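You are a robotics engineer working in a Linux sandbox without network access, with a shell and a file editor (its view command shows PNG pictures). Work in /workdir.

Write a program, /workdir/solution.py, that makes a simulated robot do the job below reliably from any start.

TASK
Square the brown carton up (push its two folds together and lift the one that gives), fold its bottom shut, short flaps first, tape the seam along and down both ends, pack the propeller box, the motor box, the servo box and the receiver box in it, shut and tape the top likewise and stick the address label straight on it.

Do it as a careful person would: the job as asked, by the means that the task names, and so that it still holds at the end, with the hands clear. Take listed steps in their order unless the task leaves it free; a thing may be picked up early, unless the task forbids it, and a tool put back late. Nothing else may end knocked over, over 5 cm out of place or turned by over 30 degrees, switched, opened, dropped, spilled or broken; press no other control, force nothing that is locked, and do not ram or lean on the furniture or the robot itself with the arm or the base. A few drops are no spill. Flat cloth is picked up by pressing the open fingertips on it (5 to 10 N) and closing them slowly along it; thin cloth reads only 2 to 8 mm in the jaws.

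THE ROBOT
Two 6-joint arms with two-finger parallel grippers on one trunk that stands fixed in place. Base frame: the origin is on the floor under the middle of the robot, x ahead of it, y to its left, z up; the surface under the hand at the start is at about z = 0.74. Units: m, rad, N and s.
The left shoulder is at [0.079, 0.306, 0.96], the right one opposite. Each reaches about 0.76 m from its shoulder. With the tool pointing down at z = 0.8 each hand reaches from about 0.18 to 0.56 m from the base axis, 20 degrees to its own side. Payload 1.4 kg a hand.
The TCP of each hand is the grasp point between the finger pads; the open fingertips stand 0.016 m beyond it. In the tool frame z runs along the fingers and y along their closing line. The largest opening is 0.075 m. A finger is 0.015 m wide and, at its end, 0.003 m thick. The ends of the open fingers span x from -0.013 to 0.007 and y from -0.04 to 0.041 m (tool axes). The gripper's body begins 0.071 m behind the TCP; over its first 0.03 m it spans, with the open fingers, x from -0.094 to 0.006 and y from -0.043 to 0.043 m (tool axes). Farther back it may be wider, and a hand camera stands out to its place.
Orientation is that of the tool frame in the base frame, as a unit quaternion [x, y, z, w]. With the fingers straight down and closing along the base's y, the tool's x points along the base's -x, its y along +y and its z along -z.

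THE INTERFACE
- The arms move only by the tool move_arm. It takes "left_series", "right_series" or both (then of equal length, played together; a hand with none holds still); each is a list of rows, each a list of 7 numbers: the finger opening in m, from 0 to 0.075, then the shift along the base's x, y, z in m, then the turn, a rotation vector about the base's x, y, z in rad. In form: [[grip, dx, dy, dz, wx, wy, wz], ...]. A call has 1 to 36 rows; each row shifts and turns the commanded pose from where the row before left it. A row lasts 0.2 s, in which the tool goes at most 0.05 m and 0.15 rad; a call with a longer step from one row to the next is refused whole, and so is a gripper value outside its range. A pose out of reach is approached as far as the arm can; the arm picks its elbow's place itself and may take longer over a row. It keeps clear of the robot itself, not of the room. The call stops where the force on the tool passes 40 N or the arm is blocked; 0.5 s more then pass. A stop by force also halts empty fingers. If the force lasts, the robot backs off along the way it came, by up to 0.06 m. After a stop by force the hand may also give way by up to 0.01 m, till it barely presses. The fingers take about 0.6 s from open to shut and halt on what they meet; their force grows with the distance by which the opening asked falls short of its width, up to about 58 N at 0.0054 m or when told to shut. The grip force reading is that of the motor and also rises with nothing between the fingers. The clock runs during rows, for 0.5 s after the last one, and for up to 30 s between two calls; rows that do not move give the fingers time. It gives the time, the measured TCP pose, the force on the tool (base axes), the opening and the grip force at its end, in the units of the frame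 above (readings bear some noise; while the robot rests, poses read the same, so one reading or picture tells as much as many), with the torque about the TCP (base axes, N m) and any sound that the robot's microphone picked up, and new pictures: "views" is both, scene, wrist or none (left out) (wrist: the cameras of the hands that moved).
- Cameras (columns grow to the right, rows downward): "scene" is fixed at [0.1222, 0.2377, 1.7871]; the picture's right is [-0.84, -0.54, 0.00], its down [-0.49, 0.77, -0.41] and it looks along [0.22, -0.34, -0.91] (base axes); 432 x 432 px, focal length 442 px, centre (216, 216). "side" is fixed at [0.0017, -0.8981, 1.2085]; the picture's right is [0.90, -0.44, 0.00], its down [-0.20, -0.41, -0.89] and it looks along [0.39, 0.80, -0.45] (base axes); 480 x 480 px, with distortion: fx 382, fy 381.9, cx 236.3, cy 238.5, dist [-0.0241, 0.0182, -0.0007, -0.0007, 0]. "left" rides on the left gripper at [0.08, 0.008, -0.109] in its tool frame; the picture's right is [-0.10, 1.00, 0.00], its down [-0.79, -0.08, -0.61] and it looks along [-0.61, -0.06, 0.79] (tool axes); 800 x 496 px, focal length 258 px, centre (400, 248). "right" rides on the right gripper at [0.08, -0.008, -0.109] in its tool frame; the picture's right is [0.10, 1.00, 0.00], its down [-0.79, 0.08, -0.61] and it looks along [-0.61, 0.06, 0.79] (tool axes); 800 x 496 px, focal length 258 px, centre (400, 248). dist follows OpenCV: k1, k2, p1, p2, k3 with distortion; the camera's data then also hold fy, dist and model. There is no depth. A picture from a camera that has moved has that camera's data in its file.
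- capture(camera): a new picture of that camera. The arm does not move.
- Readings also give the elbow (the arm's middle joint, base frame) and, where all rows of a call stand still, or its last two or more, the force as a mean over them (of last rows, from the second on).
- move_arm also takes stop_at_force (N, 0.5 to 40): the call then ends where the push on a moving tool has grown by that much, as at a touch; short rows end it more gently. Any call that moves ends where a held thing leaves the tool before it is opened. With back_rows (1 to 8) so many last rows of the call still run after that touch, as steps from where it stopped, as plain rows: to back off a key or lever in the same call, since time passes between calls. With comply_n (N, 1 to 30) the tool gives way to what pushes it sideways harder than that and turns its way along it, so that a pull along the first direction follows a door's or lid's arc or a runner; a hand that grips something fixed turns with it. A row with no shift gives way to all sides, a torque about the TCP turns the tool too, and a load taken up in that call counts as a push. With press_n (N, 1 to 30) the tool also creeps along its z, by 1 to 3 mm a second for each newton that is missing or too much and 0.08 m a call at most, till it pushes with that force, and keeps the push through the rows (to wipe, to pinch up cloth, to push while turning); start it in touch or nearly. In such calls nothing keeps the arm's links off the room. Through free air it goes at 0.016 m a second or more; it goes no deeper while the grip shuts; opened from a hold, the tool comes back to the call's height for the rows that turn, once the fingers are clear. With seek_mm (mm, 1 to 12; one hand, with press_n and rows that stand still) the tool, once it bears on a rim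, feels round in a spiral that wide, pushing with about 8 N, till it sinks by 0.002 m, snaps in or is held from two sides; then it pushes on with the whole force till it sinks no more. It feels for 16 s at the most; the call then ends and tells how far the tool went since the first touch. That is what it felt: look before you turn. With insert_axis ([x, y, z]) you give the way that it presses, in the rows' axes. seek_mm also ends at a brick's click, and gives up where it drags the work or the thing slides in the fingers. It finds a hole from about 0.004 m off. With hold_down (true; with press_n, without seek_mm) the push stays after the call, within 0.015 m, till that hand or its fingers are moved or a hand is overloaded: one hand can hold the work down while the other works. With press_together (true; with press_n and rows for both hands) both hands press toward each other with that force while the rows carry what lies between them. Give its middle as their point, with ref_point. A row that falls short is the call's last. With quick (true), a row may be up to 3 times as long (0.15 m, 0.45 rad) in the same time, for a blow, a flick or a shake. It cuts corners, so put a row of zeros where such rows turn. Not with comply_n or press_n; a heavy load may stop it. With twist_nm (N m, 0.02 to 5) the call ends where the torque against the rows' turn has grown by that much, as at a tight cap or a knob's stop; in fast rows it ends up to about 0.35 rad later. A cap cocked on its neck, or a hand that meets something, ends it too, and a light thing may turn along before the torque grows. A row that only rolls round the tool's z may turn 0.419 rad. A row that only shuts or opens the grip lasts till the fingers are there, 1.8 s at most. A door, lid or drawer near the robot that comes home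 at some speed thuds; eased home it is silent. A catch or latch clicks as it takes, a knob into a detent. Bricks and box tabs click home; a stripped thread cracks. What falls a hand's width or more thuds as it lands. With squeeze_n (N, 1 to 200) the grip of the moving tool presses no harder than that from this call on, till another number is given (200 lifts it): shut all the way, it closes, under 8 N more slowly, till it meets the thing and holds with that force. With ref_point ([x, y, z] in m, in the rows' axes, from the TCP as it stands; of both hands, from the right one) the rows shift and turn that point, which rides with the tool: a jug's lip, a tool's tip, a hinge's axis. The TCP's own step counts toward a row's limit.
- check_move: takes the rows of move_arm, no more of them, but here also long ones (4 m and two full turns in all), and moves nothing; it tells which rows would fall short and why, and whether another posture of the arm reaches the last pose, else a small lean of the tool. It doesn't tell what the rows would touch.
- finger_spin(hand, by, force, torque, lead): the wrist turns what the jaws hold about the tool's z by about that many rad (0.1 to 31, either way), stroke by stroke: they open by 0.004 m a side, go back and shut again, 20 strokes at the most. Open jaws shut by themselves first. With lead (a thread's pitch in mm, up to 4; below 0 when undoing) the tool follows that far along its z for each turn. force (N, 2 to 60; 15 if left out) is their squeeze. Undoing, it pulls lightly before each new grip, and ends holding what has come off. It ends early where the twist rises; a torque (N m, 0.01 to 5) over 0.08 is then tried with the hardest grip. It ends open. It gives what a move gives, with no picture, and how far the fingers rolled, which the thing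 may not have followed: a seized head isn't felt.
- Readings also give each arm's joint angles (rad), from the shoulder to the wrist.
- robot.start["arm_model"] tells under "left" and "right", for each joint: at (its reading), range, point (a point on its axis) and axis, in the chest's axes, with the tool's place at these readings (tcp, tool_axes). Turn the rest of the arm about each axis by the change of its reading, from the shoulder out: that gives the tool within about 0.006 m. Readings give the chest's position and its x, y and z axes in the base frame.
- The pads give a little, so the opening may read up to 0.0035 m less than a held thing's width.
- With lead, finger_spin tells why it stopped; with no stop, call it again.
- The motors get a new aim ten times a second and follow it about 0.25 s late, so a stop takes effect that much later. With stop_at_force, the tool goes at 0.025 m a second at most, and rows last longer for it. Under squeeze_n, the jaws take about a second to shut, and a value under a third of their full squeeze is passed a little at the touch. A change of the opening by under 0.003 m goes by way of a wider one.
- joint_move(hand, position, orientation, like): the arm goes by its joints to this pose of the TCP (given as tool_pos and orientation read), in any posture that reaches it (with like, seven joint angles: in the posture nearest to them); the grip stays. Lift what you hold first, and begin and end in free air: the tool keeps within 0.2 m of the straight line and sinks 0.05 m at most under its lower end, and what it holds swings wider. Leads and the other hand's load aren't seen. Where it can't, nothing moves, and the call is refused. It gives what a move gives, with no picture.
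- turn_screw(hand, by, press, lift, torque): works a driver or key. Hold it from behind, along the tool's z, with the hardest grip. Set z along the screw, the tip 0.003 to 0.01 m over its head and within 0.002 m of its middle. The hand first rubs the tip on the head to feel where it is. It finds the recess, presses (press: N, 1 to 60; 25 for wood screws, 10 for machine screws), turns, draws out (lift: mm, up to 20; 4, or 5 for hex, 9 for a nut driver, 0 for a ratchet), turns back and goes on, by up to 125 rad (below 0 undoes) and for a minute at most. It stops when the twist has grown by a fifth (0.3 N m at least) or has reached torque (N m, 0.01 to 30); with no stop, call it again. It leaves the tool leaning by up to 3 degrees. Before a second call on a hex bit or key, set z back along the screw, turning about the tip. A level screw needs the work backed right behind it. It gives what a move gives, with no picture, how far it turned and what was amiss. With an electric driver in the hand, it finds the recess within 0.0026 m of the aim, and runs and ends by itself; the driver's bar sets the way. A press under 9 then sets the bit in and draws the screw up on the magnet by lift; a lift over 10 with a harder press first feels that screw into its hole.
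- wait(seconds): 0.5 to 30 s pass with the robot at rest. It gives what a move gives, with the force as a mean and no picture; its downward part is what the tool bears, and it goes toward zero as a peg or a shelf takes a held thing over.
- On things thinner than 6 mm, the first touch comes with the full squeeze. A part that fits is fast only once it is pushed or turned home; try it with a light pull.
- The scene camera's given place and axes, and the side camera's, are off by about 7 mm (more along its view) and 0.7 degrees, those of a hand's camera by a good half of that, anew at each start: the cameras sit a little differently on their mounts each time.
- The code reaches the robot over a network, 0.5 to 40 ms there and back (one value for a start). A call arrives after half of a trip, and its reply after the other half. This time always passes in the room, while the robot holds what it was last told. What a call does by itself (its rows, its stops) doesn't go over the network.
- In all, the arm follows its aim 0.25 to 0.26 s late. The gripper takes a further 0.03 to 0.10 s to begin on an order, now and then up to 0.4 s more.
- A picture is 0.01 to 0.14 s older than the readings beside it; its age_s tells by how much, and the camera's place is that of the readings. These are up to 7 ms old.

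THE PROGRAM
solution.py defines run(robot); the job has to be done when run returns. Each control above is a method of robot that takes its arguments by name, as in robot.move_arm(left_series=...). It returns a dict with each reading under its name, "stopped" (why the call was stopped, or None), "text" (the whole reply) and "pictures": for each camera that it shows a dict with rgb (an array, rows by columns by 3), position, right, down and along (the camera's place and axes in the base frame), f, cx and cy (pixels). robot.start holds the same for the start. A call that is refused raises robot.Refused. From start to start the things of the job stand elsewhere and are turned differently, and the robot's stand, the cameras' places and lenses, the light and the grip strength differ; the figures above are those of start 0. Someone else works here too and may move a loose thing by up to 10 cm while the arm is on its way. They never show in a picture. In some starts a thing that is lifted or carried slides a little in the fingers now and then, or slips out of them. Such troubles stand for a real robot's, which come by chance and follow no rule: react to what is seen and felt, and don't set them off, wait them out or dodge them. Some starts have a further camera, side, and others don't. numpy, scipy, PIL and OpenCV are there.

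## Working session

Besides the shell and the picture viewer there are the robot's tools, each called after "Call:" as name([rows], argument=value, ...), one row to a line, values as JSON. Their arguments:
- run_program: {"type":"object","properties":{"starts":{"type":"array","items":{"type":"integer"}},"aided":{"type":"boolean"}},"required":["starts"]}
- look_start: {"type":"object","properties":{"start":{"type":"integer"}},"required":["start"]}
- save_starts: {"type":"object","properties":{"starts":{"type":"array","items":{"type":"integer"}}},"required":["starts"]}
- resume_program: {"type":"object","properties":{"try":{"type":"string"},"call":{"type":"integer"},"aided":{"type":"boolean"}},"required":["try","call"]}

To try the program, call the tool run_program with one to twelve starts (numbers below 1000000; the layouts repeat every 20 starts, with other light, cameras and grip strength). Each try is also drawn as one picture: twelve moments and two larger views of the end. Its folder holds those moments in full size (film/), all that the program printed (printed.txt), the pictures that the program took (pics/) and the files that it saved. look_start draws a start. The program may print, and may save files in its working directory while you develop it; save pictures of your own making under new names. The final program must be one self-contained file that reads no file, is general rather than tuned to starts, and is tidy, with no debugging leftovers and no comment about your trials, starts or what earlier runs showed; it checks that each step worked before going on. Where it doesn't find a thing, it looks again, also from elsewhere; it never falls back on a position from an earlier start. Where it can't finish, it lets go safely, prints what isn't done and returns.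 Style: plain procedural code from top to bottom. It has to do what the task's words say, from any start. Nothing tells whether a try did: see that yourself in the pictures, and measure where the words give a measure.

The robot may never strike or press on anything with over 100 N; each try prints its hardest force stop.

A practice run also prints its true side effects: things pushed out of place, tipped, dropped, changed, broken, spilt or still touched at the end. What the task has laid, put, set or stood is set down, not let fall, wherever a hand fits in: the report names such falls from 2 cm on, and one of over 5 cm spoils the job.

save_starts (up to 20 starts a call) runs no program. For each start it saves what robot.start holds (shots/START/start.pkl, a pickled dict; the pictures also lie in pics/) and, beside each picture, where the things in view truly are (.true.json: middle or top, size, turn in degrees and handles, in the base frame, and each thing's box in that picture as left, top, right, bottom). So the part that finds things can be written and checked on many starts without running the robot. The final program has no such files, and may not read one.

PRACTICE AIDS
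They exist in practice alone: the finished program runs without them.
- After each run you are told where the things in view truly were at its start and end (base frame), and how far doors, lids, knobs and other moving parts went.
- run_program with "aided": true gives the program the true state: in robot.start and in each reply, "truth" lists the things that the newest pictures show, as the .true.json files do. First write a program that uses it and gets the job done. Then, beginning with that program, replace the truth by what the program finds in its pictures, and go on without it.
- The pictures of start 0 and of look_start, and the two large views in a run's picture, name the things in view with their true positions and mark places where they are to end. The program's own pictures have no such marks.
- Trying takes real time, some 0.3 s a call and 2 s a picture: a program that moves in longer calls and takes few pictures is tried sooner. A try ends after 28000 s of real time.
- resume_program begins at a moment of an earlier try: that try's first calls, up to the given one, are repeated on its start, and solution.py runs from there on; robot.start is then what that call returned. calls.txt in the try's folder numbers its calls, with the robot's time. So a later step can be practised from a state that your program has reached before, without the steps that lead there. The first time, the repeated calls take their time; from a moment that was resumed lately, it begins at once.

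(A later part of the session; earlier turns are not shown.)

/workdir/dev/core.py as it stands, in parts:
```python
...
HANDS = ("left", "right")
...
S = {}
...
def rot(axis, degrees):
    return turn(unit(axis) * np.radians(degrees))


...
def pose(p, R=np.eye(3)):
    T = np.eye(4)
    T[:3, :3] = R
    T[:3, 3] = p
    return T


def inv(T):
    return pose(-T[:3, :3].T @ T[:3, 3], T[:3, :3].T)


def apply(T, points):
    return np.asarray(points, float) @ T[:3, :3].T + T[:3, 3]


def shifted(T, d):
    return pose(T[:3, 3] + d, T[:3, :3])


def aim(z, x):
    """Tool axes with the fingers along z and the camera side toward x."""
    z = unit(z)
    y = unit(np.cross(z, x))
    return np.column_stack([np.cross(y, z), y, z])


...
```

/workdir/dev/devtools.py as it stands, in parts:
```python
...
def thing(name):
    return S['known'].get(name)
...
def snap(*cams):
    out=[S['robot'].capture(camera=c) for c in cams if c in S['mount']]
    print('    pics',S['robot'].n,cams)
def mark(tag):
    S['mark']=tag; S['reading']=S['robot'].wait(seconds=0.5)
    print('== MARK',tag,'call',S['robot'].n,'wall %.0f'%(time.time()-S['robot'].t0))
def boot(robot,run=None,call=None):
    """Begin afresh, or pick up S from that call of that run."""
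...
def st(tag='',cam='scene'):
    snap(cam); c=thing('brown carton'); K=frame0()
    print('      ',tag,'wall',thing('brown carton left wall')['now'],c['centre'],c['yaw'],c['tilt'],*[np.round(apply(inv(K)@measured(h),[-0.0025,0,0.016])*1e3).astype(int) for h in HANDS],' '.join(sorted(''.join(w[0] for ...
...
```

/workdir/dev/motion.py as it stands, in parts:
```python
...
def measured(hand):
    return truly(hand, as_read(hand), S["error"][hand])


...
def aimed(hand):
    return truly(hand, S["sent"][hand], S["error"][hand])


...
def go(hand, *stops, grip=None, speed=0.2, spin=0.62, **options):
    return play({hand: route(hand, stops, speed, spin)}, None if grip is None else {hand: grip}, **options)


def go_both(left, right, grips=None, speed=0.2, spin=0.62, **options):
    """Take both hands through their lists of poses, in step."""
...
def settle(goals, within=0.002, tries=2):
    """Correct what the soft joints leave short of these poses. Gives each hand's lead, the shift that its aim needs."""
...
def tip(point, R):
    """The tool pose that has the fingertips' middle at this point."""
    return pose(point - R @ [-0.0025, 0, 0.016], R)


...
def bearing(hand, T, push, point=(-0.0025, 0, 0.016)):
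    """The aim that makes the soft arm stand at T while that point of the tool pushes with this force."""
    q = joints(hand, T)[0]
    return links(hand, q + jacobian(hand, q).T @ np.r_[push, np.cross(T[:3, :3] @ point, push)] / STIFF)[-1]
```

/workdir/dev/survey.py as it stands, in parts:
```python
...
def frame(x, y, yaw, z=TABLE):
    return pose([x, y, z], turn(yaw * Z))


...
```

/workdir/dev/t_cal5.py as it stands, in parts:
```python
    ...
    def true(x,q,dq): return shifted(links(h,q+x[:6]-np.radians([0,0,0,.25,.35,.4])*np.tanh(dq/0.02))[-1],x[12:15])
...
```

View /workdir/start0/pics/000_scene.png

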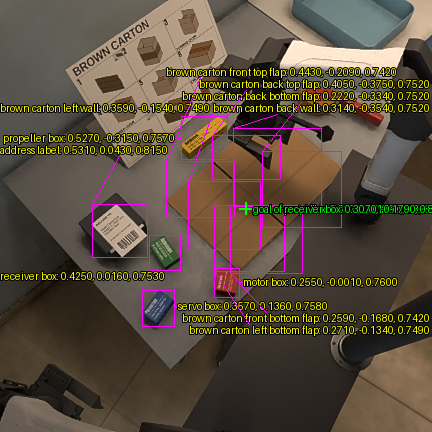

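View /workdir/start0/pics/000_side.png

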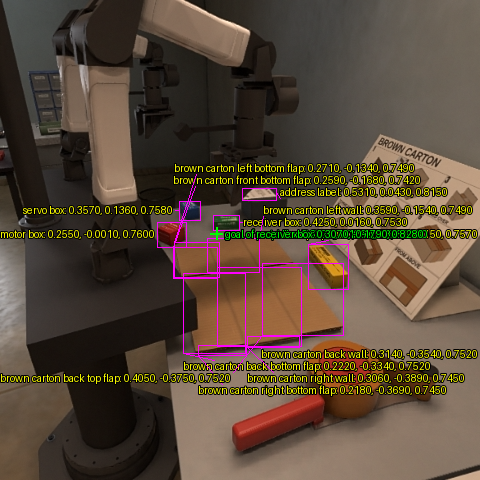

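```bash
cd /workdir; ls runs/015_start2 runs/015_start2/film; dev/L 015; cat start0/pics/000_scene.json | head -50; ls shots/0/pics; python3 -c "
import json
for t in json.load(open('shots/2/pics/000_scene.true.json')): print(t)
"
```

```text
runs/015_start2:
calls.txt
film
film.png
log.pkl
log.txt
p073_scene.png
p074_side.png
p077_scene.png
p079_scene.png
p081_scene.png
p082_side.png
p084_scene.png
p086_scene.png
p089_scene.png
p090_side.png
p092_scene.png
p094_scene.png
p097_scene.png
p098_side.png
p100_scene.png
p102_scene.png
pics
printed.txt
solution.py

runs/015_start2/film:
00_78s.png
01_90s.png
02_96s.png
03_102s.png
04_106s.png
05_110s.png
06_113s.png
07_118s.png
08_121s.png
09_127s.png
10_131s.png
11_133s.png
resumed; off by [array([0., 0., 0.]), array([0.1, 0. , 0. ])]
#72 t=101.7 L e=[ 5  2 -5] a=1.2 F=[ 1  1 -2] g=0.0001 
       left away wall 98.6 [0.417, 0.029, 0.863] -104.0 45 [  5 243 205] [ -3 -36 176] 
#75 t=103.8 L e=[-2 12 -2] a=2.8 F=[-4  7  1] g=0.0001 
#76 t=105.5 L e=[ 0  9 -1] a=2.1 F=[2 3 1] g=0.0001 
       on top wall 135.0 [0.39, -0.075, 0.827] -102.0 45 [ -2 134 168] [ -3 -43 172] 
#78 t=107.1 R e=[ 3 -2 -3] a=1.6 F=[ 1  0 -2] g=0.0001  {'heard': 'thud'}
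       right away wall 75.4 [0.374, -0.09, 0.742] -101.0 0 [  0 128 169] [   4 -151  217] 
#80 t=109.9 L e=[ 0  2 -4] a=0.8 F=[ 4 -1  0] g=0.0001 
       ('bent', 115) wall 75.3 [0.374, -0.09, 0.742] -101.0 0 [  0 198 152] [   0 -152  218] 
#83 t=112.8 L e=[-3  1  2] a=1.0 F=[-4  2 -1] g=0.0001 
       back wall 75.3 [0.374, -0.09, 0.742] -101.0 0 [ -3 124 173] [   0 -152  218] 
#85 t=114.0 L e=[ 3  1 -1] a=1.3 F=[-3  1 -1] g=0.0001 
       free wall 75.3 [0.374, -0.09, 0.742] -101.0 0 [  2 122 196] [   0 -152  218] 
#87 t=115.2 L e=[-2  0  3] a=0.9 F=[0 0 1] g=0.0001 
#88 t=117.9 L e=[0 1 2] a=1.0 F=[0 0 0] g=0.0001 
       ('bent', 130) wall 75.3 [0.374, -0.09, 0.742] -101.0 0 [  1 234 134] [   0 -152  218] 
#91 t=120.8 L e=[-2  0  2] a=1.1 F=[-4  2 -1] g=0.0001 
       back wall 75.3 [0.374, -0.09, 0.742] -101.0 0 [ -2 123 173] [   0 -152  219] 
#93 t=122.0 L e=[ 3  1 -2] a=1.3 F=[-2  1 -1] g=0.0001 
       free wall 75.3 [0.374, -0.09, 0.742] -101.0 0 [  3 122 195] [   0 -152  219] 
#95 t=123.1 L e=[-2  1  4] a=0.8 F=[0 1 1] g=0.0001 
#96 t=126.9 L e=[-2  0  2] a=0.9 F=[0 0 1] g=0.0001 
       ('bent', 145) wall 75.3 [0.374, -0.09, 0.742] -101.0 0 [  0 262 102] [   0 -152  219] 
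#99 t=130.8 L e=[-3  1  2] a=1.0 F=[-4  2  0] g=0.0001 
       back wall 75.3 [0.374, -0.09, 0.742] -101.0 0 [ -3 124 173] [   0 -152  219] 
#101 t=132.0 L e=[ 3  2 -1] a=1.0 F=[-2  0 -1] g=0.0001 
       free wall 75.3 [0.374, -0.09, 0.742] -101.0 0 [  2 122 196] [   0 -152  219] 
#103 t=133.2 L e=[-2  0  3] a=1.0 F=[1 0 1] g=0.0001 
{"position": [0.1222, 0.2377, 1.7871], "right": [-0.8424, -0.5388, 0.0], "down": [-0.4917, 0.7687, -0.4092], "along": [0.2205, -0.3447, -0.9125], "f": 442.2, "cx": 216.0, "cy": 216.0, "age_s": 0.021}000_left.json
000_left.png
000_left.true.json
000_right.json
000_right.png
000_right.true.json
000_scene.json
000_scene.png
000_scene.true.json
000_side.json
000_side.png
000_side.true.json
time_s
things
```

```bash
cd /workdir; python3 dev/mont.py 15 3 480 74 82 102; python3 -c "
import json
for t in json.load(open('shots/2/pics/000_scene.true.json'))['things']: print(t)
"; cat runs/015_start2/printed.txt | head; ls runs/015_start2/pics | head -30
```

```text
(1440, 480)
{'name': 'brown carton', 'centre': [0.401, -0.038, 0.742], 'size': [0.24, 0.101, 0.004], 'yaw': -103.0, 'tilt': 0, 'foot_top_z': [0.74, 0.743]}
{'name': 'propeller box', 'centre': [0.577, -0.165, 0.757], 'size': [0.14, 0.036, 0.034], 'yaw': -105.0, 'tilt': 0, 'foot_top_z': [0.74, 0.774], 'box': [186, 118, 234, 157]}
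{'name': 'brown carton inside', 'top': [0.357, -0.029, 0.828], 'size': [0.228, 0.158], 'yaw': -103.0}
{'name': 'motor box', 'centre': [0.305, 0.18, 0.76], 'size': [0.052, 0.052, 0.04], 'yaw': 82.0, 'tilt': 0, 'foot_top_z': [0.74, 0.78], 'box': [185, 277, 215, 309]}
{'name': 'servo box', 'centre': [0.456, 0.267, 0.758], 'size': [0.066, 0.042, 0.036], 'yaw': -66.0, 'tilt': 0, 'foot_top_z': [0.74, 0.776], 'box': [118, 264, 145, 296]}
{'name': 'receiver box', 'centre': [0.465, 0.155, 0.753], 'size': [0.072, 0.044, 0.026], 'yaw': 115.0, 'tilt': 0, 'foot_top_z': [0.74, 0.766], 'box': [147, 229, 174, 262]}
{'name': 'address label', 'centre': [0.581, 0.193, 0.815], 'size': [0.076, 0.114, 0.0], 'yaw': -103.0, 'tilt': 0, 'foot_top_z': [0.814, 0.816], 'box': [88, 194, 138, 246]}
{'name': 'brown carton back bottom flap', 'centre': [0.272, -0.184, 0.752], 'handles': [[0.23, -0.214, 0.752]], 'moves': 'turns', 'axis': [-0.22, -0.98, 0.0], 'pivot': [0.314, -0.193, 0.752], 'now': 0.0, 'shut_open': [90.0, 0.0], 'box': [256, 167, 343, 237]}
{'name': 'brown carton back wall', 'centre': [0.364, -0.204, 0.752], 'moves': 'turns', 'axis': [-0.98, 0.22, 0.0], 'pivot': [0.337, -0.321, 0.75], 'now': 178.0, 'shut_open': [90.0, 0.0], 'box': [232, 148, 320, 213]}
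{'name': 'brown carton front bottom flap', 'centre': [0.309, -0.018, 0.742], 'handles': [[0.284, 0.028, 0.742]], 'moves': 'turns', 'axis': [0.22, 0.98, 0.0], 'pivot': [0.352, -0.027, 0.742], 'now': 0.0, 'shut_open': [90.0, 0.0], 'box': [206, 213, 294, 276]}
{'name': 'brown carton right bottom flap', 'centre': [0.268, -0.219, 0.745], 'handles': [[0.24, -0.184, 0.744]], 'moves': 'turns', 'axis': [0.22, 0.97, -0.03], 'pivot': [0.31, -0.228, 0.745], 'now': -0.0, 'shut_open': [90.0, 0.0]}
{'name': 'brown carton left bottom flap', 'centre': [0.321, 0.016, 0.749], 'handles': [[0.281, -0.003, 0.75]], 'moves': 'turns', 'axis': [-0.22, -0.97, 0.03], 'pivot': [0.363, 0.006, 0.749], 'now': 0.0, 'shut_open': [90.0, 0.0], 'box': [203, 212, 273, 274]}
{'name': 'brown carton right wall', 'centre': [0.356, -0.239, 0.745], 'moves': 'turns', 'axis': [-0.98, 0.22, 0.0], 'pivot': [0.375, -0.155, 0.743], 'now': 2.0, 'shut_open': [90.0, 0.0]}
{'name': 'brown carton left wall', 'centre': [0.409, -0.004, 0.749], 'moves': 'turns', 'axis': [-0.98, 0.22, 0.0], 'pivot': [0.39, -0.087, 0.75], 'now': 2.0, 'shut_open': [90.0, 0.0], 'box': [181, 185, 254, 248]}
{'name': 'brown carton back top flap', 'centre': [0.455, -0.225, 0.752], 'handles': [[0.489, -0.232, 0.752]], 'moves': 'turns', 'axis': [0.22, 0.98, 0.0], 'pivot': [0.413, -0.215, 0.752], 'now': 0.0, 'shut_open': [90.0, 0.0], 'box': [214, 139, 265, 183]}
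{'name': 'brown carton front top flap', 'centre': [0.493, -0.059, 0.742], 'handles': [[0.526, -0.067, 0.742]], 'moves': 'turns', 'axis': [-0.22, -0.98, 0.0], 'pivot': [0.45, -0.05, 0.742], 'now': 0.0, 'shut_open': [90.0, 0.0], 'box': [164, 162, 232, 218]}
092_scene.json
092_scene.png
093_side.json
093_side.png
096_scene.json
096_scene.png
098_scene.json
098_scene.png
100_scene.json
100_scene.png
101_side.json
101_side.png
103_scene.json
103_scene.png
105_scene.json
105_scene.png
108_scene.json
108_scene.png
109_side.json
109_side.png
111_scene.json
111_scene.png
113_scene.json
113_scene.png
116_scene.json
116_scene.png
117_side.json
117_side.png
119_scene.json
119_scene.png
```

View /workdir/tmp/m.png

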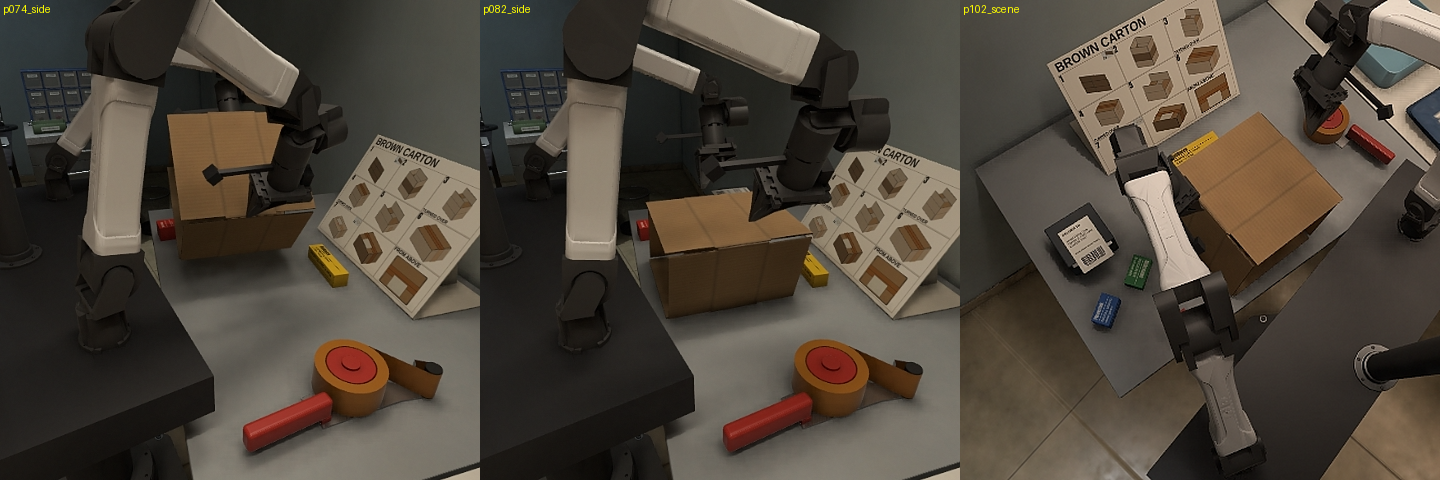

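```bash
cd /workdir; cat runs/014_start2/solution.py; dev/L 014 | head -70; cat runs/008_start2/solution.py
```

```text
import sys; sys.path.insert(0,'/workdir/dev')
from devtools import *
from survey import *
def run(robot):
    boot(robot,'008',43); K=frame(*S['place']); c,a=K[:3,0],K[:3,1]
    RL=rot(c,-32)@aim(-Z,-c); RR=rot(c,30)@aim(-Z,-c)
    P=lambda y,z:apply(K,[0,y,z])
    for zr,F in ((0.009,20),(0.009,30),(0.011,20),(0.011,30),(0.007,30)):
        G={'left':tip(P(0.209,0.002),RL),'right':tip(P(-0.216,zr),RR)}
        go_both([G['left']],[G['right']],speed=0.05); lead=settle(G,0.001)
        def both(d,F):
            t=np.radians(d)
            return [bearing('left',shifted(tip(P(0.207,0.002),RL),lead['left']),-F*a-2*Z)],[bearing('right',shifted(tip(P(-0.035-0.17*np.cos(t),zr+0.17*np.sin(t)-0.006),RR),lead['right']),F*a+(d>2)*1*Z)]
        for d,f in ((2,4),(2,F),(5,F),(8,F)):
            go_both(*both(d,f),speed=0.04,spin=0.15); st((zr,d,f))
            if f==4: snap('right')
        if thing('brown carton left wall')['now']>5: break
        go_both(*both(2,F),speed=0.04); go_both(*both(2,2),speed=0.04,spin=0.2)
    else: return
    for d,f in ((12,12),(20,6),(30,4),(45,3),(60,2),(75,2),(90,1)):
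        go_both(*both(d,f),speed=0.04,spin=0.2); st((d,f))
    snap('side'); mark('square')
    go('right',shifted(aimed('right'),-0.07*a),speed=0.03); st('back'); snap('side')
    S['robot'].wait(seconds=3); st('later')
resumed; off by [array([-0.3,  0.1,  0.5]), array([0. , 0.1, 0. ])]
#44 t=79.7 L e=[0 3 1] a=0.9 F=[0 1 1] g=0.0001 R e=[ 1  0 -2] a=0.5 F=[ 1  0 -1] g=0.0001 
#45 t=80.5 L e=[0 3 1] a=1.0 F=[-1  0  3] g=0.0001 R e=[ 1  0 -1] a=0.8 F=[ 1 -1 -2] g=0.0001 
#46 t=81.2 R e=[0 0 0] a=0.7 F=[ 1 -1 -2] g=0.0001 
#47 t=82.3 L e=[0 7 0] a=1.6 F=[-2  7  2] g=0.0001 R e=[ -4 -12  -6] a=4.0 F=[ 0 -9  1] g=0.0001 
       (0.009, 2, 4) wall 2.0 [0.401, -0.039, 0.742] -103.0 0 [ -1 204   2] [  -4 -208    8] 
#50 t=84.4 L e=[  8  37 -20] a=11.2 F=[10 21  6] g=0.0001 R e=[ -3 -42 -27] a=15.3 F=[ -4 -23  -1] g=0.0001 
       (0.009, 2, 20) wall 2.0 [0.401, -0.039, 0.742] -103.0 0 [  0 200   3] [  -5 -204    9] 
#52 t=85.4 L e=[  8  37 -20] a=11.2 F=[ 8 20  6] g=0.0001 R e=[ -3 -43 -30] a=15.7 F=[ -4 -21  -2] g=0.0001 
       (0.009, 5, 20) wall 4.4 [0.401, -0.039, 0.742] -103.0 0 [  0 200   3] [  -5 -204   16] 
#54 t=86.4 L e=[  8  37 -20] a=11.2 F=[ 9 21  6] g=0.0001 R e=[ -4 -43 -29] a=15.6 F=[ -3 -20  -1] g=0.0001 
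       (0.009, 8, 20) wall 7.7 [0.401, -0.039, 0.742] -103.0 0 [  0 200   3] [  -5 -203   26] 
#56 t=87.6 L e=[  4  22 -10] a=6.4 F=[ 0 13  3] g=0.0001 R e=[ -4 -28 -18] a=9.9 F=[ -3 -10  -2] g=0.0001 
       (12, 12) wall 11.6 [0.401, -0.039, 0.742] -103.0 0 [  0 202   2] [  -5 -203   37] 
#58 t=88.8 L e=[ 2 12 -4] a=3.0 F=[4 7 3] g=0.0001 R e=[ -3 -18 -11] a=5.9 F=[-2 -8 -1] g=0.0001 
       (20, 6) wall 18.0 [0.401, -0.039, 0.743] -103.0 1 [  0 204   1] [  -3 -199   60] 
#60 t=90.2 L e=[ 1  8 -2] a=2.1 F=[2 6 3] g=0.0001 R e=[ -2 -14 -10] a=4.7 F=[-1 -6  0] g=0.0001 
       (30, 4) wall 28.8 [0.402, -0.039, 0.742] -102.0 0 [  0 205   1] [  -2 -187   85] 
#62 t=92.0 L e=[ 1  7 -1] a=1.5 F=[-1  4  2] g=0.0001 R e=[ -2 -10  -7] a=3.1 F=[-2 -4  0] g=0.0001 
       (45, 3) wall 45.1 [0.401, -0.039, 0.742] -102.0 0 [  0 206   0] [  -2 -158  122] 
#64 t=93.8 L e=[ 0  5 -1] a=1.2 F=[-3  4  1] g=0.0001 R e=[-2 -6 -5] a=1.9 F=[ 0 -3 -2] g=0.0001 
       (60, 2) wall 60.3 [0.401, -0.039, 0.742] -103.0 0 [  0 207  -1] [  -1 -121  150] 
#66 t=95.7 L e=[ 0  5 -1] a=1.3 F=[-2  2  0] g=0.0001 R e=[-3 -4 -3] a=1.2 F=[ 0 -2 -2] g=0.0001 
       (75, 2) wall 76.0 [0.401, -0.039, 0.743] -103.0 0 [  0 207  -2] [ -3 -78 169] 
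#68 t=97.5 L e=[ 1  3 -1] a=0.7 F=[4 2 2] g=0.0001 R e=[-5 -3  0] a=0.7 F=[-4 -3  1] g=0.0001 
       (90, 1) wall 90.1 [0.4, -0.04, 0.744] -104.0 1 [  1 207  -2] [ -5 -36 176] 
#71 t=98.6 
== MARK square call 71 wall 29
#72 t=101.5 R e=[ 2 -3 -1] a=1.0 F=[ 4 -1  0] g=0.0001 
       back wall 26.4 [0.401, -0.039, 0.742] -103.0 0 [  1 208  -2] [   3 -104  176] 
#75 t=105.1 
       later wall 26.4 [0.401, -0.039, 0.742] -103.0 0 [  1 208  -2] [   3 -104  176] 
import sys; sys.path.insert(0,'/workdir/dev')
from devtools import *
from survey import *
def run(robot):
    boot(robot); S['robot'].quiet=True
    S['place']=p=survey()
    c=thing('brown carton'); yaw=np.radians(c['yaw']+90); o=apply(frame(*c['centre'][:2],yaw),[0,-0.085,0])
    print('err',np.round((p[:2]-o[:2])*1e3,1),np.degrees(p[2]-yaw))
    mark('surveyed'); S['robot'].quiet=False
    K=frame(*p); c,a=K[:3,0],K[:3,1]
    RL=rot(c,-30)@aim(-Z,-c); RR=rot(c,30)@aim(-Z,-c)
    P=lambda y,z:apply(K,[0,y,z])
    go_both([tip(P(0.215,0.12),RL),tip(P(0.215,0.02),RL)],[tip(P(-0.222,0.12),RR),tip(P(-0.222,0.02),RR)],{h:0 for h in HANDS})
    G={'left':tip(P(0.215,0.003),RL),'right':tip(P(-0.218,0.003),RR)}
    go_both([G['left']],[G['right']],speed=0.05); lead=settle(G); print(lead); snap('left','right'); mark('at folds')
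    hinge=-0.035
    def arc(d): return shifted(tip(P(hinge-0.168*np.cos(np.radians(d)),0.003+0.168*np.sin(np.radians(d))),RR),lead['right'])
    for ds in ([0,3,6,10],[15,20,25,30],[40,50,60],[70,80,90]):
        go('right',*[arc(d) for d in ds],speed=0.04); snap('side','scene'); angles(); print(thing('brown carton right wall'))
    mark('square')
    go('right',shifted(aimed('right'),-0.07*a),speed=0.03); snap('side'); print(thing('brown carton right wall'))
    S['robot'].wait(seconds=3); snap('side'); print(thing('brown carton right wall'))
```

```bash
cd /workdir; cat > solution.py <<'EOF'
import sys; sys.path.insert(0,'/workdir/dev')
from devtools import *
from survey import *
def run(robot):
    boot(robot,'008',43); K=frame(*S['place']); c,a=K[:3,0],K[:3,1]
    lean=lambda d: rot(c,d)@aim(-Z,-c)
    RL=lean(-32); g=0.045
    P=lambda y,z:apply(K,[0,y,z])
    outer=np.array([-0.0025,-g/2,0.016]); inner=np.array([-0.0025,g/2,0.016])
    at=lambda p,R,q: pose(p-R@q,R)
    go('right',shifted(aimed('right'),0.05*Z)); go('right',at(P(-0.216,0.03),lean(30),outer),grip=g)
    G={'left':tip(P(0.209,0.002),RL),'right':at(P(-0.216,0.006),lean(30),outer)}
    go_both([G['left']],[G['right']],speed=0.05); lead=settle(G,0.001)
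    def both(d,F):
        s=np.interp(d,[14,70],[0,0.1]); lam=np.interp(d,[30,80],[30,40]); e=np.interp(d,[45,90],[0.005,0.026])
        t=np.radians(d); sl=np.radians(max(d,90-lam))
        p=P(-0.036-s-0.17*np.cos(t)+e*np.cos(sl),0.004+0.17*np.sin(t)-e*np.sin(sl))
        return bearing('left',shifted(tip(P(0.207-s,0.002+0.002*(d>14)),RL),lead['left']),-F*a-2*Z*(d<15)),bearing('right',shifted(at(p,lean(lam),outer),lead['right']),F*a+(d>2)*1*Z,outer)
    for seq in ([(2,4)],[(2,20),(5,20),(8,20)],[(12,12),(20,6),(30,4)],[(45,3),(60,2)],[(75,2),(90,1)]):
        go_both(*zip(*[both(*p) for p in seq]),speed=0.05,spin=0.2); st(seq[-1]); snap('side')
        if seq[-1][0]==8 and thing('brown carton left wall')['now']<5: return
    s=0.1
    def top(d,F,up=0):
        t=np.radians(d); lam=(180-d)/2-5
        return bearing('right',at(P(-0.035-s-0.17*np.cos(t)+np.interp(d,[90,150],[0.033,0.031]),0.004+0.17*np.sin(t)+up),lean(lam),inner),-F*Z,inner)
    go('right',top(90,8),speed=0.04); st('pressed'); snap('side')
    go('left',tip(P(0.235-s,0.02),RL),tip(P(0.29-s,0.1),RL),tip(P(0.33,0.2),lean(-10)),speed=0.1); st('left away'); mark('held')
    for most in (120,140,150):
        go('right',*[top(d,np.interp(d,[100,130],[8,3])) for d in np.linspace(90,most,7)],speed=0.08); st(('bent',most)); snap('side')
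        go('right',*[top(d,np.interp(d,[100,130],[8,3])) for d in np.linspace(most,90,7)],speed=0.08); st('back')
    go('right',top(90,0),top(90,0,0.05),speed=0.05); st('free'); snap('side'); mark('free')
EOF
```

```text
(no output)
```

Call:
resume_program(try="008_start2", call=43, aided=true)

```text
start 2: the program ran to its end; ended at 86 s after 10 calls; force stops 0; side effects: parcel right is still touched; parcel left is still touched; picture: runs/016_start2/film.png
truly, at the start (base frame, m): brown carton middle [0.401, -0.038, 0.742], turned -103.0 degrees; propeller box middle [0.577, -0.165, 0.757], turned -105.0 degrees; brown carton inside top [0.357, -0.029, 0.828], turned -103.0 degrees; motor box middle [0.305, 0.18, 0.76], turned 82.0 degrees; servo box middle [0.456, 0.267, 0.758], turned -66.0 degrees; receiver box middle [0.465, 0.155, 0.753], turned 115.0 degrees; address label middle [0.581, 0.193, 0.815], turned -103.0 degrees; brown carton back bottom flap middle [0.272, -0.184, 0.752], turned to 0.0 degrees (shut 90.0, open 0.0); brown carton back wall middle [0.364, -0.204, 0.752], turned to 178.0 degrees (shut 90.0, open 0.0); brown carton front bottom flap middle [0.309, -0.018, 0.742], turned to 0.0 degrees (shut 90.0, open 0.0); brown carton right bottom flap middle [0.268, -0.219, 0.745], turned to -0.0 degrees (shut 90.0, open 0.0); brown carton left bottom flap middle [0.321, 0.016, 0.749], turned to 0.0 degrees (shut 90.0, open 0.0); brown carton right wall middle [0.356, -0.239, 0.745], turned to 2.0 degrees (shut 90.0, open 0.0); brown carton left wall middle [0.409, -0.004, 0.749], turned to 2.0 degrees (shut 90.0, open 0.0); brown carton back top flap middle [0.455, -0.225, 0.752], turned to 0.0 degrees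 (shut 90.0, open 0.0); brown carton front top flap middle [0.493, -0.059, 0.742], turned to 0.0 degrees (shut 90.0, open 0.0)
truly, at the end (base frame, m): brown carton middle [0.402, -0.04, 0.747], turned -103.0 degrees; propeller box middle [0.577, -0.165, 0.757], turned -105.0 degrees; brown carton inside top [0.359, -0.027, 0.833], turned -103.0 degrees; motor box middle [0.305, 0.18, 0.76], turned 82.0 degrees; servo box middle [0.456, 0.267, 0.758], turned -66.0 degrees; receiver box middle [0.465, 0.155, 0.753], turned 115.0 degrees; address label middle [0.581, 0.193, 0.815], turned -103.0 degrees; brown carton right wall middle [0.357, -0.24, 0.758], turned to 2.0 degrees (shut 90.0, open 0.0); brown carton left wall middle [0.41, -0.005, 0.752], turned to 2.0 degrees (shut 90.0, open 0.0); brown carton back wall middle [0.365, -0.205, 0.764], turned to 178.0 degrees (shut 90.0, open 0.0); brown carton right bottom flap middle [0.269, -0.22, 0.758], turned to -0.0 degrees (shut 90.0, open 0.0); brown carton right top flap middle [0.445, -0.259, 0.758], turned to -0.0 degrees (shut 90.0, open 0.0); brown carton left bottom flap middle [0.322, 0.014, 0.752], turned to 0.0 degrees (shut 90.0, open 0.0); brown carton left top flap middle [0.498, -0.025, 0.752], turned to 0.0 degrees (shut 90.0, open 0.0); brown carton back bottom flap middle [0.273, -0.185, 0.764], turned to 0.0 degrees (shut 90.0, open 0.0); brown carton back top flap middle [0.456, -0.226, 0.764], turned to 0.0 degrees (shut 90.0, open 0.0)
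truly, parts that move: brown carton back bottom flap turns from 90 (shut) to 0 (open) degrees: 0 at the start, 0 to 0 on the way, 0 at the end; brown carton back wall turns from 90 (shut) to 0 (open) degrees: 178 at the start, 178 to 178 on the way, 178 at the end; brown carton front bottom flap turns from 90 (shut) to 0 (open) degrees: 0 at the start, 0 to 0 on the way, 0 at the end; brown carton right bottom flap turns from 90 (shut) to 0 (open) degrees: -0 at the start, -0 to -0 on the way, -0 at the end; brown carton left bottom flap turns from 90 (shut) to 0 (open) degrees: 0 at the start, 0 to 0 on the way, 0 at the end; brown carton right wall turns from 90 (shut) to 0 (open) degrees: 2 at the start, 2 to 2 on the way, 2 at the end; brown carton left wall turns from 90 (shut) to 0 (open) degrees: 2 at the start, 2 to 2 on the way, 2 at the end; brown carton back top flap turns from 90 (shut) to 0 (open) degrees: 0 at the start, 0 to 0 on the way, 0 at the end
```

```bash
cd /workdir; dev/L; python3 dev/mont.py L 5 320 side:100,80,420,400
```

```text
resumed; off by [array([-0.3,  0.1,  0.5]), array([0. , 0.1, 0. ])]
#44 t=79.9 R e=[ 2 -3 -4] a=1.3 F=[ 0 -1 -1] g=0.0001 
#45 t=80.7 R e=[-3  0  1] a=0.8 F=[0 2 0] g=0.0449 
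#46 t=81.8 L e=[0 2 1] a=0.9 F=[ 0 -1  1] g=0.0001 R e=[-1  0  1] a=0.3 F=[0 0 2] g=0.0449 
#47 t=82.5 L e=[-1  2  1] a=0.9 F=[0 0 1] g=0.0001 R e=[-1  0  1] a=0.6 F=[-2  1  1] g=0.0449 
#48 t=83.7 L e=[ 1  7 -1] a=1.5 F=[0 6 2] g=0.0001 R e=[ -3 -11  -5] a=3.9 F=[ 0 -6 -1] g=0.0455 
       (2, 4) wall 2.0 [0.401, -0.039, 0.742] -103.0 0 [  0 204   2] [  -1 -187   15] 
#51 t=86.2 L e=[  9  35 -20] a=11.1 F=[ 8 18  3] g=0.0001 R e=[ -4 -42 -31] a=15.6 F=[ -4 -18  -2] g=0.0466 
       (8, 20) wall 2.0 [0.402, -0.04, 0.747] -103.0 2 [  1 199   3] [   0 -181   31] 
(1600, 320)
```

View /workdir/tmp/m.png

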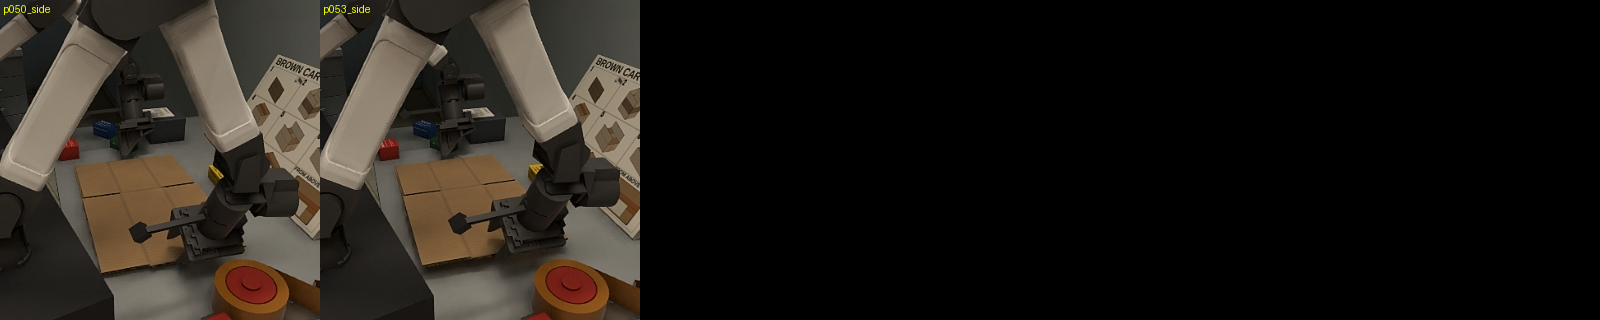

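```bash
cd /workdir; python3 - <<'EOF'
s=open('solution.py').read()
s=s.replace("""    G={'left':tip(P(0.209,0.002),RL),'right':at(P(-0.216,0.006),lean(30),outer)}
""","""    mid=np.array([-0.0025,0,0.016])
    H=lambda: [np.round(apply(inv(K)@measured(h),q)*1e3,1) for h,q in zip(HANDS,(mid,outer))]
    for z in (0.008,0.004,0.002,0,-0.002,-0.004,-0.006,-0.009,-0.004,0,0.004):
        go_both([tip(P(0.214,z),RL)],[at(P(-0.216,z),lean(30),outer)],speed=0.05); print(z,H())
    G={'left':tip(P(0.209,0.0025),RL),'right':at(P(-0.214,0.009),lean(30),outer)}
""").replace("[0.005,0.026]","[0.001,0.026]").replace("0.004+0.17*np.sin(t)-e","0.0038+0.17*np.sin(t)-e").replace("st(seq[-1]);","st(seq[-1]); print(H());").replace("tip(P(0.207-s,0.002+0.002*(d>14))","tip(P(0.207-s,0.0025+0.002*(d>14))")
open('solution.py','w').write(s)
EOF
```

```text
(no output)
```

Call:
resume_program(try="008_start2", call=43, aided=true)

```text
start 2: the program ran to its end; ended at 95 s after 22 calls; force stops 0; side effects: none; picture: runs/017_start2/film.png
truly, at the start (base frame, m): brown carton middle [0.401, -0.038, 0.742], turned -103.0 degrees; propeller box middle [0.577, -0.165, 0.757], turned -105.0 degrees; brown carton inside top [0.357, -0.029, 0.828], turned -103.0 degrees; motor box middle [0.305, 0.18, 0.76], turned 82.0 degrees; servo box middle [0.456, 0.267, 0.758], turned -66.0 degrees; receiver box middle [0.465, 0.155, 0.753], turned 115.0 degrees; address label middle [0.581, 0.193, 0.815], turned -103.0 degrees; brown carton back bottom flap middle [0.272, -0.184, 0.752], turned to 0.0 degrees (shut 90.0, open 0.0); brown carton back wall middle [0.364, -0.204, 0.752], turned to 178.0 degrees (shut 90.0, open 0.0); brown carton front bottom flap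 middle [0.309, -0.018, 0.742], turned to 0.0 degrees (shut 90.0, open 0.0); brown carton right bottom flap middle [0.268, -0.219, 0.745], turned to -0.0 degrees (shut 90.0, open 0.0); brown carton left bottom flap middle [0.321, 0.016, 0.749], turned to 0.0 degrees (shut 90.0, open 0.0); brown carton right wall middle [0.356, -0.239, 0.745], turned to 2.0 degrees (shut 90.0, open 0.0); brown carton left wall middle [0.409, -0.004, 0.749], turned to 2.0 degrees (shut 90.0, open 0.0); brown carton back top flap middle [0.455, -0.225, 0.752], turned to 0.0 degrees (shut 90.0, open 0.0); brown carton front top flap middle [0.493, -0.059, 0.742], turned to 0.0 degrees (shut 90.0, open 0.0)
truly, at the end (base frame, m): brown carton middle [0.403, -0.032, 0.742], turned -103.0 degrees; propeller box middle [0.577, -0.165, 0.757], turned -105.0 degrees; brown carton inside top [0.359, -0.023, 0.828], turned -103.0 degrees; motor box middle [0.305, 0.18, 0.76], turned 82.0 degrees; servo box middle [0.456, 0.267, 0.758], turned -66.0 degrees; receiver box middle [0.465, 0.155, 0.753], turned 115.0 degrees; address label middle [0.581, 0.193, 0.815], turned -103.0 degrees; brown carton left wall middle [0.41, 0.002, 0.749], turned to 2.0 degrees (shut 90.0, open 0.0); brown carton right wall middle [0.357, -0.233, 0.745], turned to 2.0 degrees (shut 90.0, open 0.0); brown carton back wall middle [0.365, -0.198, 0.752], turned to 178.0 degrees (shut 90.0, open 0.0); brown carton left bottom flap middle [0.323, 0.022, 0.749], turned to 0.0 degrees (shut 90.0, open 0.0); brown carton left top flap middle [0.498, -0.018, 0.749], turned to 0.0 degrees (shut 90.0, open 0.0); brown carton right bottom flap middle [0.269, -0.212, 0.745], turned to -0.0 degrees (shut 90.0, open 0.0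); brown carton back bottom flap middle [0.273, -0.177, 0.752], turned to 0.0 degrees (shut 90.0, open 0.0); brown carton right top flap middle [0.445, -0.252, 0.745], turned to -0.0 degrees (shut 90.0, open 0.0); brown carton front bottom flap middle [0.311, -0.012, 0.742], turned to 0.0 degrees (shut 90.0, open 0.0)
truly, parts that move: brown carton back bottom flap turns from 90 (shut) to 0 (open) degrees: 0 at the start, 0 to 0 on the way, 0 at the end; brown carton back wall turns from 90 (shut) to 0 (open) degrees: 178 at the start, 178 to 178 on the way, 178 at the end; brown carton front bottom flap turns from 90 (shut) to 0 (open) degrees: 0 at the start, 0 to 0 on the way, 0 at the end; brown carton right bottom flap turns from 90 (shut) to 0 (open) degrees: -0 at the start, -0 to -0 on the way, -0 at the end; brown carton left bottom flap turns from 90 (shut) to 0 (open) degrees: 0 at the start, 0 to 0 on the way, 0 at the end; brown carton right wall turns from 90 (shut) to 0 (open) degrees: 2 at the start, 2 to 2 on the way, 2 at the end; brown carton left wall turns from 90 (shut) to 0 (open) degrees: 2 at the start, 2 to 2 on the way, 2 at the end; brown carton back top flap turns from 90 (shut) to 0 (open) degrees: 0 at the start, 0 to 0 on the way, 0 at the end
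```

```bash
cd /workdir; dev/L; python3 dev/mont.py L 5 320 side:100,80,420,400
```

```text
resumed; off by [array([-0.3,  0.1,  0.5]), array([0. , 0.1, 0. ])]
#44 t=79.9 R e=[ 2 -3 -4] a=1.3 F=[ 0 -1 -1] g=0.0001 
#45 t=80.7 R e=[-4  0  1] a=0.8 F=[0 2 0] g=0.0449 
#46 t=81.8 L e=[-1  1 -4] a=1.1 F=[ 3 -2 -2] g=0.0001 R e=[-1  0  1] a=0.4 F=[0 0 1] g=0.0449 
0.008 [array([ -1.4, 215.4,   3.8]), array([  -1.2, -216.3,    9.2])]
#47 t=82.5 L e=[-2  2 -1] a=1.1 F=[ 2 -1 -1] g=0.0001 R e=[-1 -1  1] a=0.3 F=[0 0 1] g=0.0449 
0.004 [array([ -2.3, 215.3,   3.1]), array([  -0.5, -216.7,    5.5])]
#48 t=83.3 L e=[-1  2  0] a=1.1 F=[-2  0  1] g=0.0001 R e=[0 0 2] a=0.4 F=[0 1 2] g=0.0449 
0.002 [array([ -1.8, 215.6,   2.1]), array([   0.1, -216.3,    3.6])]
#49 t=84.0 L e=[-1  1  1] a=1.1 F=[-3  1  2] g=0.0001 R e=[ 0 -1  1] a=0.3 F=[-2  1  3] g=0.045 
0 [array([ -1.4, 215.1,   1.1]), array([  -0.1, -216.6,    1.5])]
#50 t=84.7 L e=[-1  2  1] a=1.1 F=[-3  0  1] g=0.0001 R e=[0 0 2] a=0.4 F=[0 2 4] g=0.0448 
-0.002 [array([ -1.6, 215.7,  -1. ]), array([   0.2, -216. ,    0.1])]
#51 t=85.5 L e=[-1  1  2] a=1.1 F=[-2  0  3] g=0.0001 R e=[0 0 3] a=0.5 F=[ 1 -1  7] g=0.0448 
-0.004 [array([ -1.6, 215.2,  -2.6]), array([   0.3, -215.8,   -1.2])]
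#52 t=86.2 L e=[-1  1  3] a=0.8 F=[-1  1  2] g=0.0001 R e=[0 0 4] a=0.4 F=[-2 -1 13] g=0.0445 
-0.006 [array([ -1.7, 215.2,  -2.8]), array([   0.2, -215.7,   -1.6])]
#53 t=87.0 L e=[-2  0  5] a=0.8 F=[-3  3  7] g=0.0001 R e=[0 1 7] a=0.6 F=[ 0 -2 18] g=0.0445 
-0.009 [array([ -2.3, 213.4,  -3.5]), array([   0.1, -215. ,   -2. ])]
#54 t=87.7 L e=[-2  0  1] a=1.0 F=[-3  1  3] g=0.0001 R e=[1 0 3] a=0.6 F=[ 2 -1 11] g=0.0443 
-0.004 [array([ -2. , 213.3,  -2.5]), array([   0.7, -215.3,   -1.3])]
#55 t=88.4 L e=[-2  0 -2] a=0.8 F=[ 3  0 -2] g=0.0001 R e=[0 0 0] a=0.6 F=[ 1 -1  1] g=0.0451 
0 [array([ -1.7, 213.3,  -1.9]), array([   0.1, -215.3,   -0.2])]
#56 t=89.2 L e=[-1 -1 -3] a=0.6 F=[ 3  0 -2] g=0.0001 R e=[ 1  0 -2] a=0.6 F=[ 1 -1 -2] g=0.045 
0.004 [array([ -0.5, 212.9,   1.2]), array([   1.2, -215.9,    2.2])]
#57 t=89.9 L e=[-2  0 -1] a=0.8 F=[ 4  0 -1] g=0.0001 R e=[ 1  0 -2] a=0.7 F=[ 2 -1 -2] g=0.045 
#58 t=90.6 L e=[-4  0 -2] a=1.1 F=[ 3  0 -2] g=0.0001 R e=[ 0  0 -2] a=0.9 F=[-1 -1 -2] g=0.045 
#59 t=91.3 L e=[-2  0 -2] a=1.0 F=[ 0  0 -2] g=0.0001 
#60 t=92.3 L e=[ 2  4 -1] a=1.6 F=[-1  2  2] g=0.0001 R e=[-3 -7 -4] a=2.5 F=[ 2 -5 -1] g=0.0452 
       (2, 4) wall 2.0 [0.402, -0.035, 0.742] -103.0 0 [  5 205   5] [  -4 -184   23] 
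[array([  5.1, 205.2,   4.8]), array([  -4.3, -203.1,   11.4])]
#63 t=94.8 L e=[0 3 0] a=0.9 F=[1 0 0] g=0.0001 R e=[-1 -2 -5] a=1.2 F=[ 0  0 -2] g=0.045 
       (8, 20) wall 2.0 [0.403, -0.032, 0.742] -103.0 0 [  1 166  28] [  -9 -140   65] 
[array([  1. , 165.7,  27.7]), array([ -11.1, -156.6,   49.9])]
(1600, 320)
```

View /workdir/tmp/m.png

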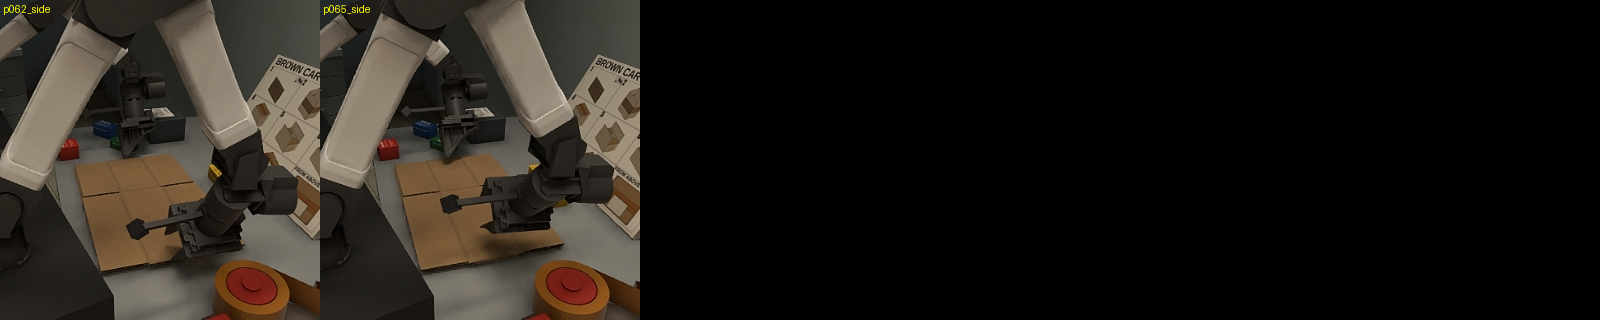

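```bash
cd /workdir; cat > solution.py <<'EOF'
import sys; sys.path.insert(0,'/workdir/dev')
from devtools import *
from survey import *
def run(robot):
    boot(robot,'008',43); K=frame(*S['place']); c,a=K[:3,0],K[:3,1]; S['robot'].quiet=True
    lean=lambda d: rot(c,d)@aim(-Z,-c)
    RL=lean(-32); g=0.045
    P=lambda y,z:apply(K,[0,y,z])
    outer=np.array([-0.0025,-g/2,0.016]); inner=np.array([-0.0025,g/2,0.016]); mid=np.array([-0.0025,0,0.016])
    at=lambda p,R,q: pose(p-R@q,R)
    H=lambda: [np.round(apply(inv(K)@measured(h),q)*1e3,1) for h,q in zip(HANDS,(mid,outer))]
    go('right',shifted(aimed('right'),0.05*Z)); go('right',at(P(-0.216,0.03),lean(30),outer),grip=g)
    zl,zr=-0.0026,0.0002
    for hl,hr,F in ((0,0.003,16),(0,0.003,22),(0,0.003,28),(0.002,0.003,16),(0.002,0.003,22),(0,0.007,12),(0,0.007,16),(0,0.007,22)):
        y0=apply(inv(K),thing('brown carton')['centre'])[1]-0.085
        G={'left':tip(P(y0+0.209,zl+hl),RL),'right':at(P(y0-0.211,zr+hr),lean(30),outer)}
        go_both([G['left']],[G['right']],speed=0.05); settle(G,0.001)
        G={'left':shifted(G['left'],-0.002*a),'right':shifted(G['right'],0.004*a)}
        go_both([shifted(aimed('left'),-0.003*a)],[shifted(aimed('right'),0.005*a)],speed=0.03); print((hl,hr,F),H())
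        lead={h:aimed(h)[:3,3]-G[h][:3,3] for h in HANDS}
        def both(up,F):
            return bearing('left',shifted(G['left'],lead['left']),-F*a-2*Z),bearing('right',shifted(G['right'],lead['right']+up*Z),F*a,outer)
        go_both(*zip(*[both(*p) for p in ((0,4),(0,F))]),speed=0.05,spin=0.2); print(H())
        go_both(*zip(*[both(*p) for p in ((0.012,F),)]),speed=0.03,spin=0.2); st(); print(H())
        opened=thing('brown carton left wall')['now']>3
        go_both(*zip(*[both(*p) for p in ((-0.002,F*(not opened)+4*opened),(0,0))]),speed=0.05,spin=0.2)
        go_both([shifted(aimed('left'),0.006*a)],[shifted(aimed('right'),-0.008*a)],speed=0.05); st('after')
EOF
```

```text
(no output)
```

Call:
resume_program(try="008_start2", call=43, aided=true)

```text
start 2: the program ran to its end; ended at 168 s after 82 calls; force stops 0; side effects: parcel left is still touched; picture: runs/018_start2/film.png
truly, at the start (base frame, m): brown carton middle [0.401, -0.038, 0.742], turned -103.0 degrees; propeller box middle [0.577, -0.165, 0.757], turned -105.0 degrees; brown carton inside top [0.357, -0.029, 0.828], turned -103.0 degrees; motor box middle [0.305, 0.18, 0.76], turned 82.0 degrees; servo box middle [0.456, 0.267, 0.758], turned -66.0 degrees; receiver box middle [0.465, 0.155, 0.753], turned 115.0 degrees; address label middle [0.581, 0.193, 0.815], turned -103.0 degrees; brown carton back bottom flap middle [0.272, -0.184, 0.752], turned to 0.0 degrees (shut 90.0, open 0.0); brown carton back wall middle [0.364, -0.204, 0.752], turned to 178.0 degrees (shut 90.0, open 0.0); brown carton front bottom flap middle [0.309, -0.018, 0.742], turned to 0.0 degrees (shut 90.0, open 0.0); brown carton right bottom flap middle [0.268, -0.219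, 0.745], turned to -0.0 degrees (shut 90.0, open 0.0); brown carton left bottom flap middle [0.321, 0.016, 0.749], turned to 0.0 degrees (shut 90.0, open 0.0); brown carton right wall middle [0.356, -0.239, 0.745], turned to 2.0 degrees (shut 90.0, open 0.0); brown carton left wall middle [0.409, -0.004, 0.749], turned to 2.0 degrees (shut 90.0, open 0.0); brown carton back top flap middle [0.455, -0.225, 0.752], turned to 0.0 degrees (shut 90.0, open 0.0); brown carton front top flap middle [0.493, -0.059, 0.742], turned to 0.0 degrees (shut 90.0, open 0.0)
truly, at the end (base frame, m): brown carton middle [0.414, -0.001, 0.742], turned -107.0 degrees; propeller box middle [0.577, -0.165, 0.757], turned -105.0 degrees; brown carton inside top [0.372, 0.012, 0.828], turned -107.0 degrees; motor box middle [0.305, 0.18, 0.76], turned 82.0 degrees; servo box middle [0.456, 0.267, 0.758], turned -66.0 degrees; receiver box middle [0.465, 0.155, 0.753], turned 115.0 degrees; address label middle [0.581, 0.193, 0.815], turned -103.0 degrees; brown carton left wall middle [0.424, 0.033, 0.748], turned to 2.0 degrees (shut 90.0, open 0.0); brown carton left bottom flap middle [0.338, 0.059, 0.749], turned to -0.0 degrees (shut 90.0, open 0.0); brown carton right wall middle [0.356, -0.197, 0.745], turned to 2.0 degrees (shut 90.0, open 0.0); brown carton left top flap middle [0.511, 0.007, 0.749], turned to -0.7 degrees (shut 90.0, open 0.0); brown carton front bottom flap middle [0.324, 0.026, 0.742], turned to 0.3 degrees (shut 90.0, open 0.0); brown carton right top flap middle [0.442, -0.223, 0.745], turned to -0.0 degrees (shut 90.0, open 0.0); brown carton front top flap middle [0.504, -0.027, 0.742], turned to 0.8 degrees (shut 90.0, open 0.0); brown carton back wall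 middle [0.366, -0.164, 0.752], turned to 178.0 degrees (shut 90.0, open 0.0); brown carton right bottom flap middle [0.27, -0.172, 0.745], turned to -0.0 degrees (shut 90.0, open 0.0)
truly, parts that move: brown carton back bottom flap turns from 90 (shut) to 0 (open) degrees: 0 at the start, 0 to 0 on the way, 0 at the end; brown carton back wall turns from 90 (shut) to 0 (open) degrees: 178 at the start, 178 to 178 on the way, 178 at the end; brown carton front bottom flap turns from 90 (shut) to 0 (open) degrees: 0 at the start, 0 to 0.3 on the way, 0.3 at the end; brown carton right bottom flap turns from 90 (shut) to 0 (open) degrees: -0 at the start, -0.1 to -0 on the way, -0 at the end; brown carton left bottom flap turns from 90 (shut) to 0 (open) degrees: 0 at the start, 0 to 0 on the way, -0 at the end; brown carton right wall turns from 90 (shut) to 0 (open) degrees: 2 at the start, 2 to 2 on the way, 2 at the end; brown carton left wall turns from 90 (shut) to 0 (open) degrees: 2 at the start, 2 to 2 on the way, 2 at the end; brown carton back top flap turns from 90 (shut) to 0 (open) degrees: 0 at the start, 0 to 0.1 on the way, 0.1 at the end
```

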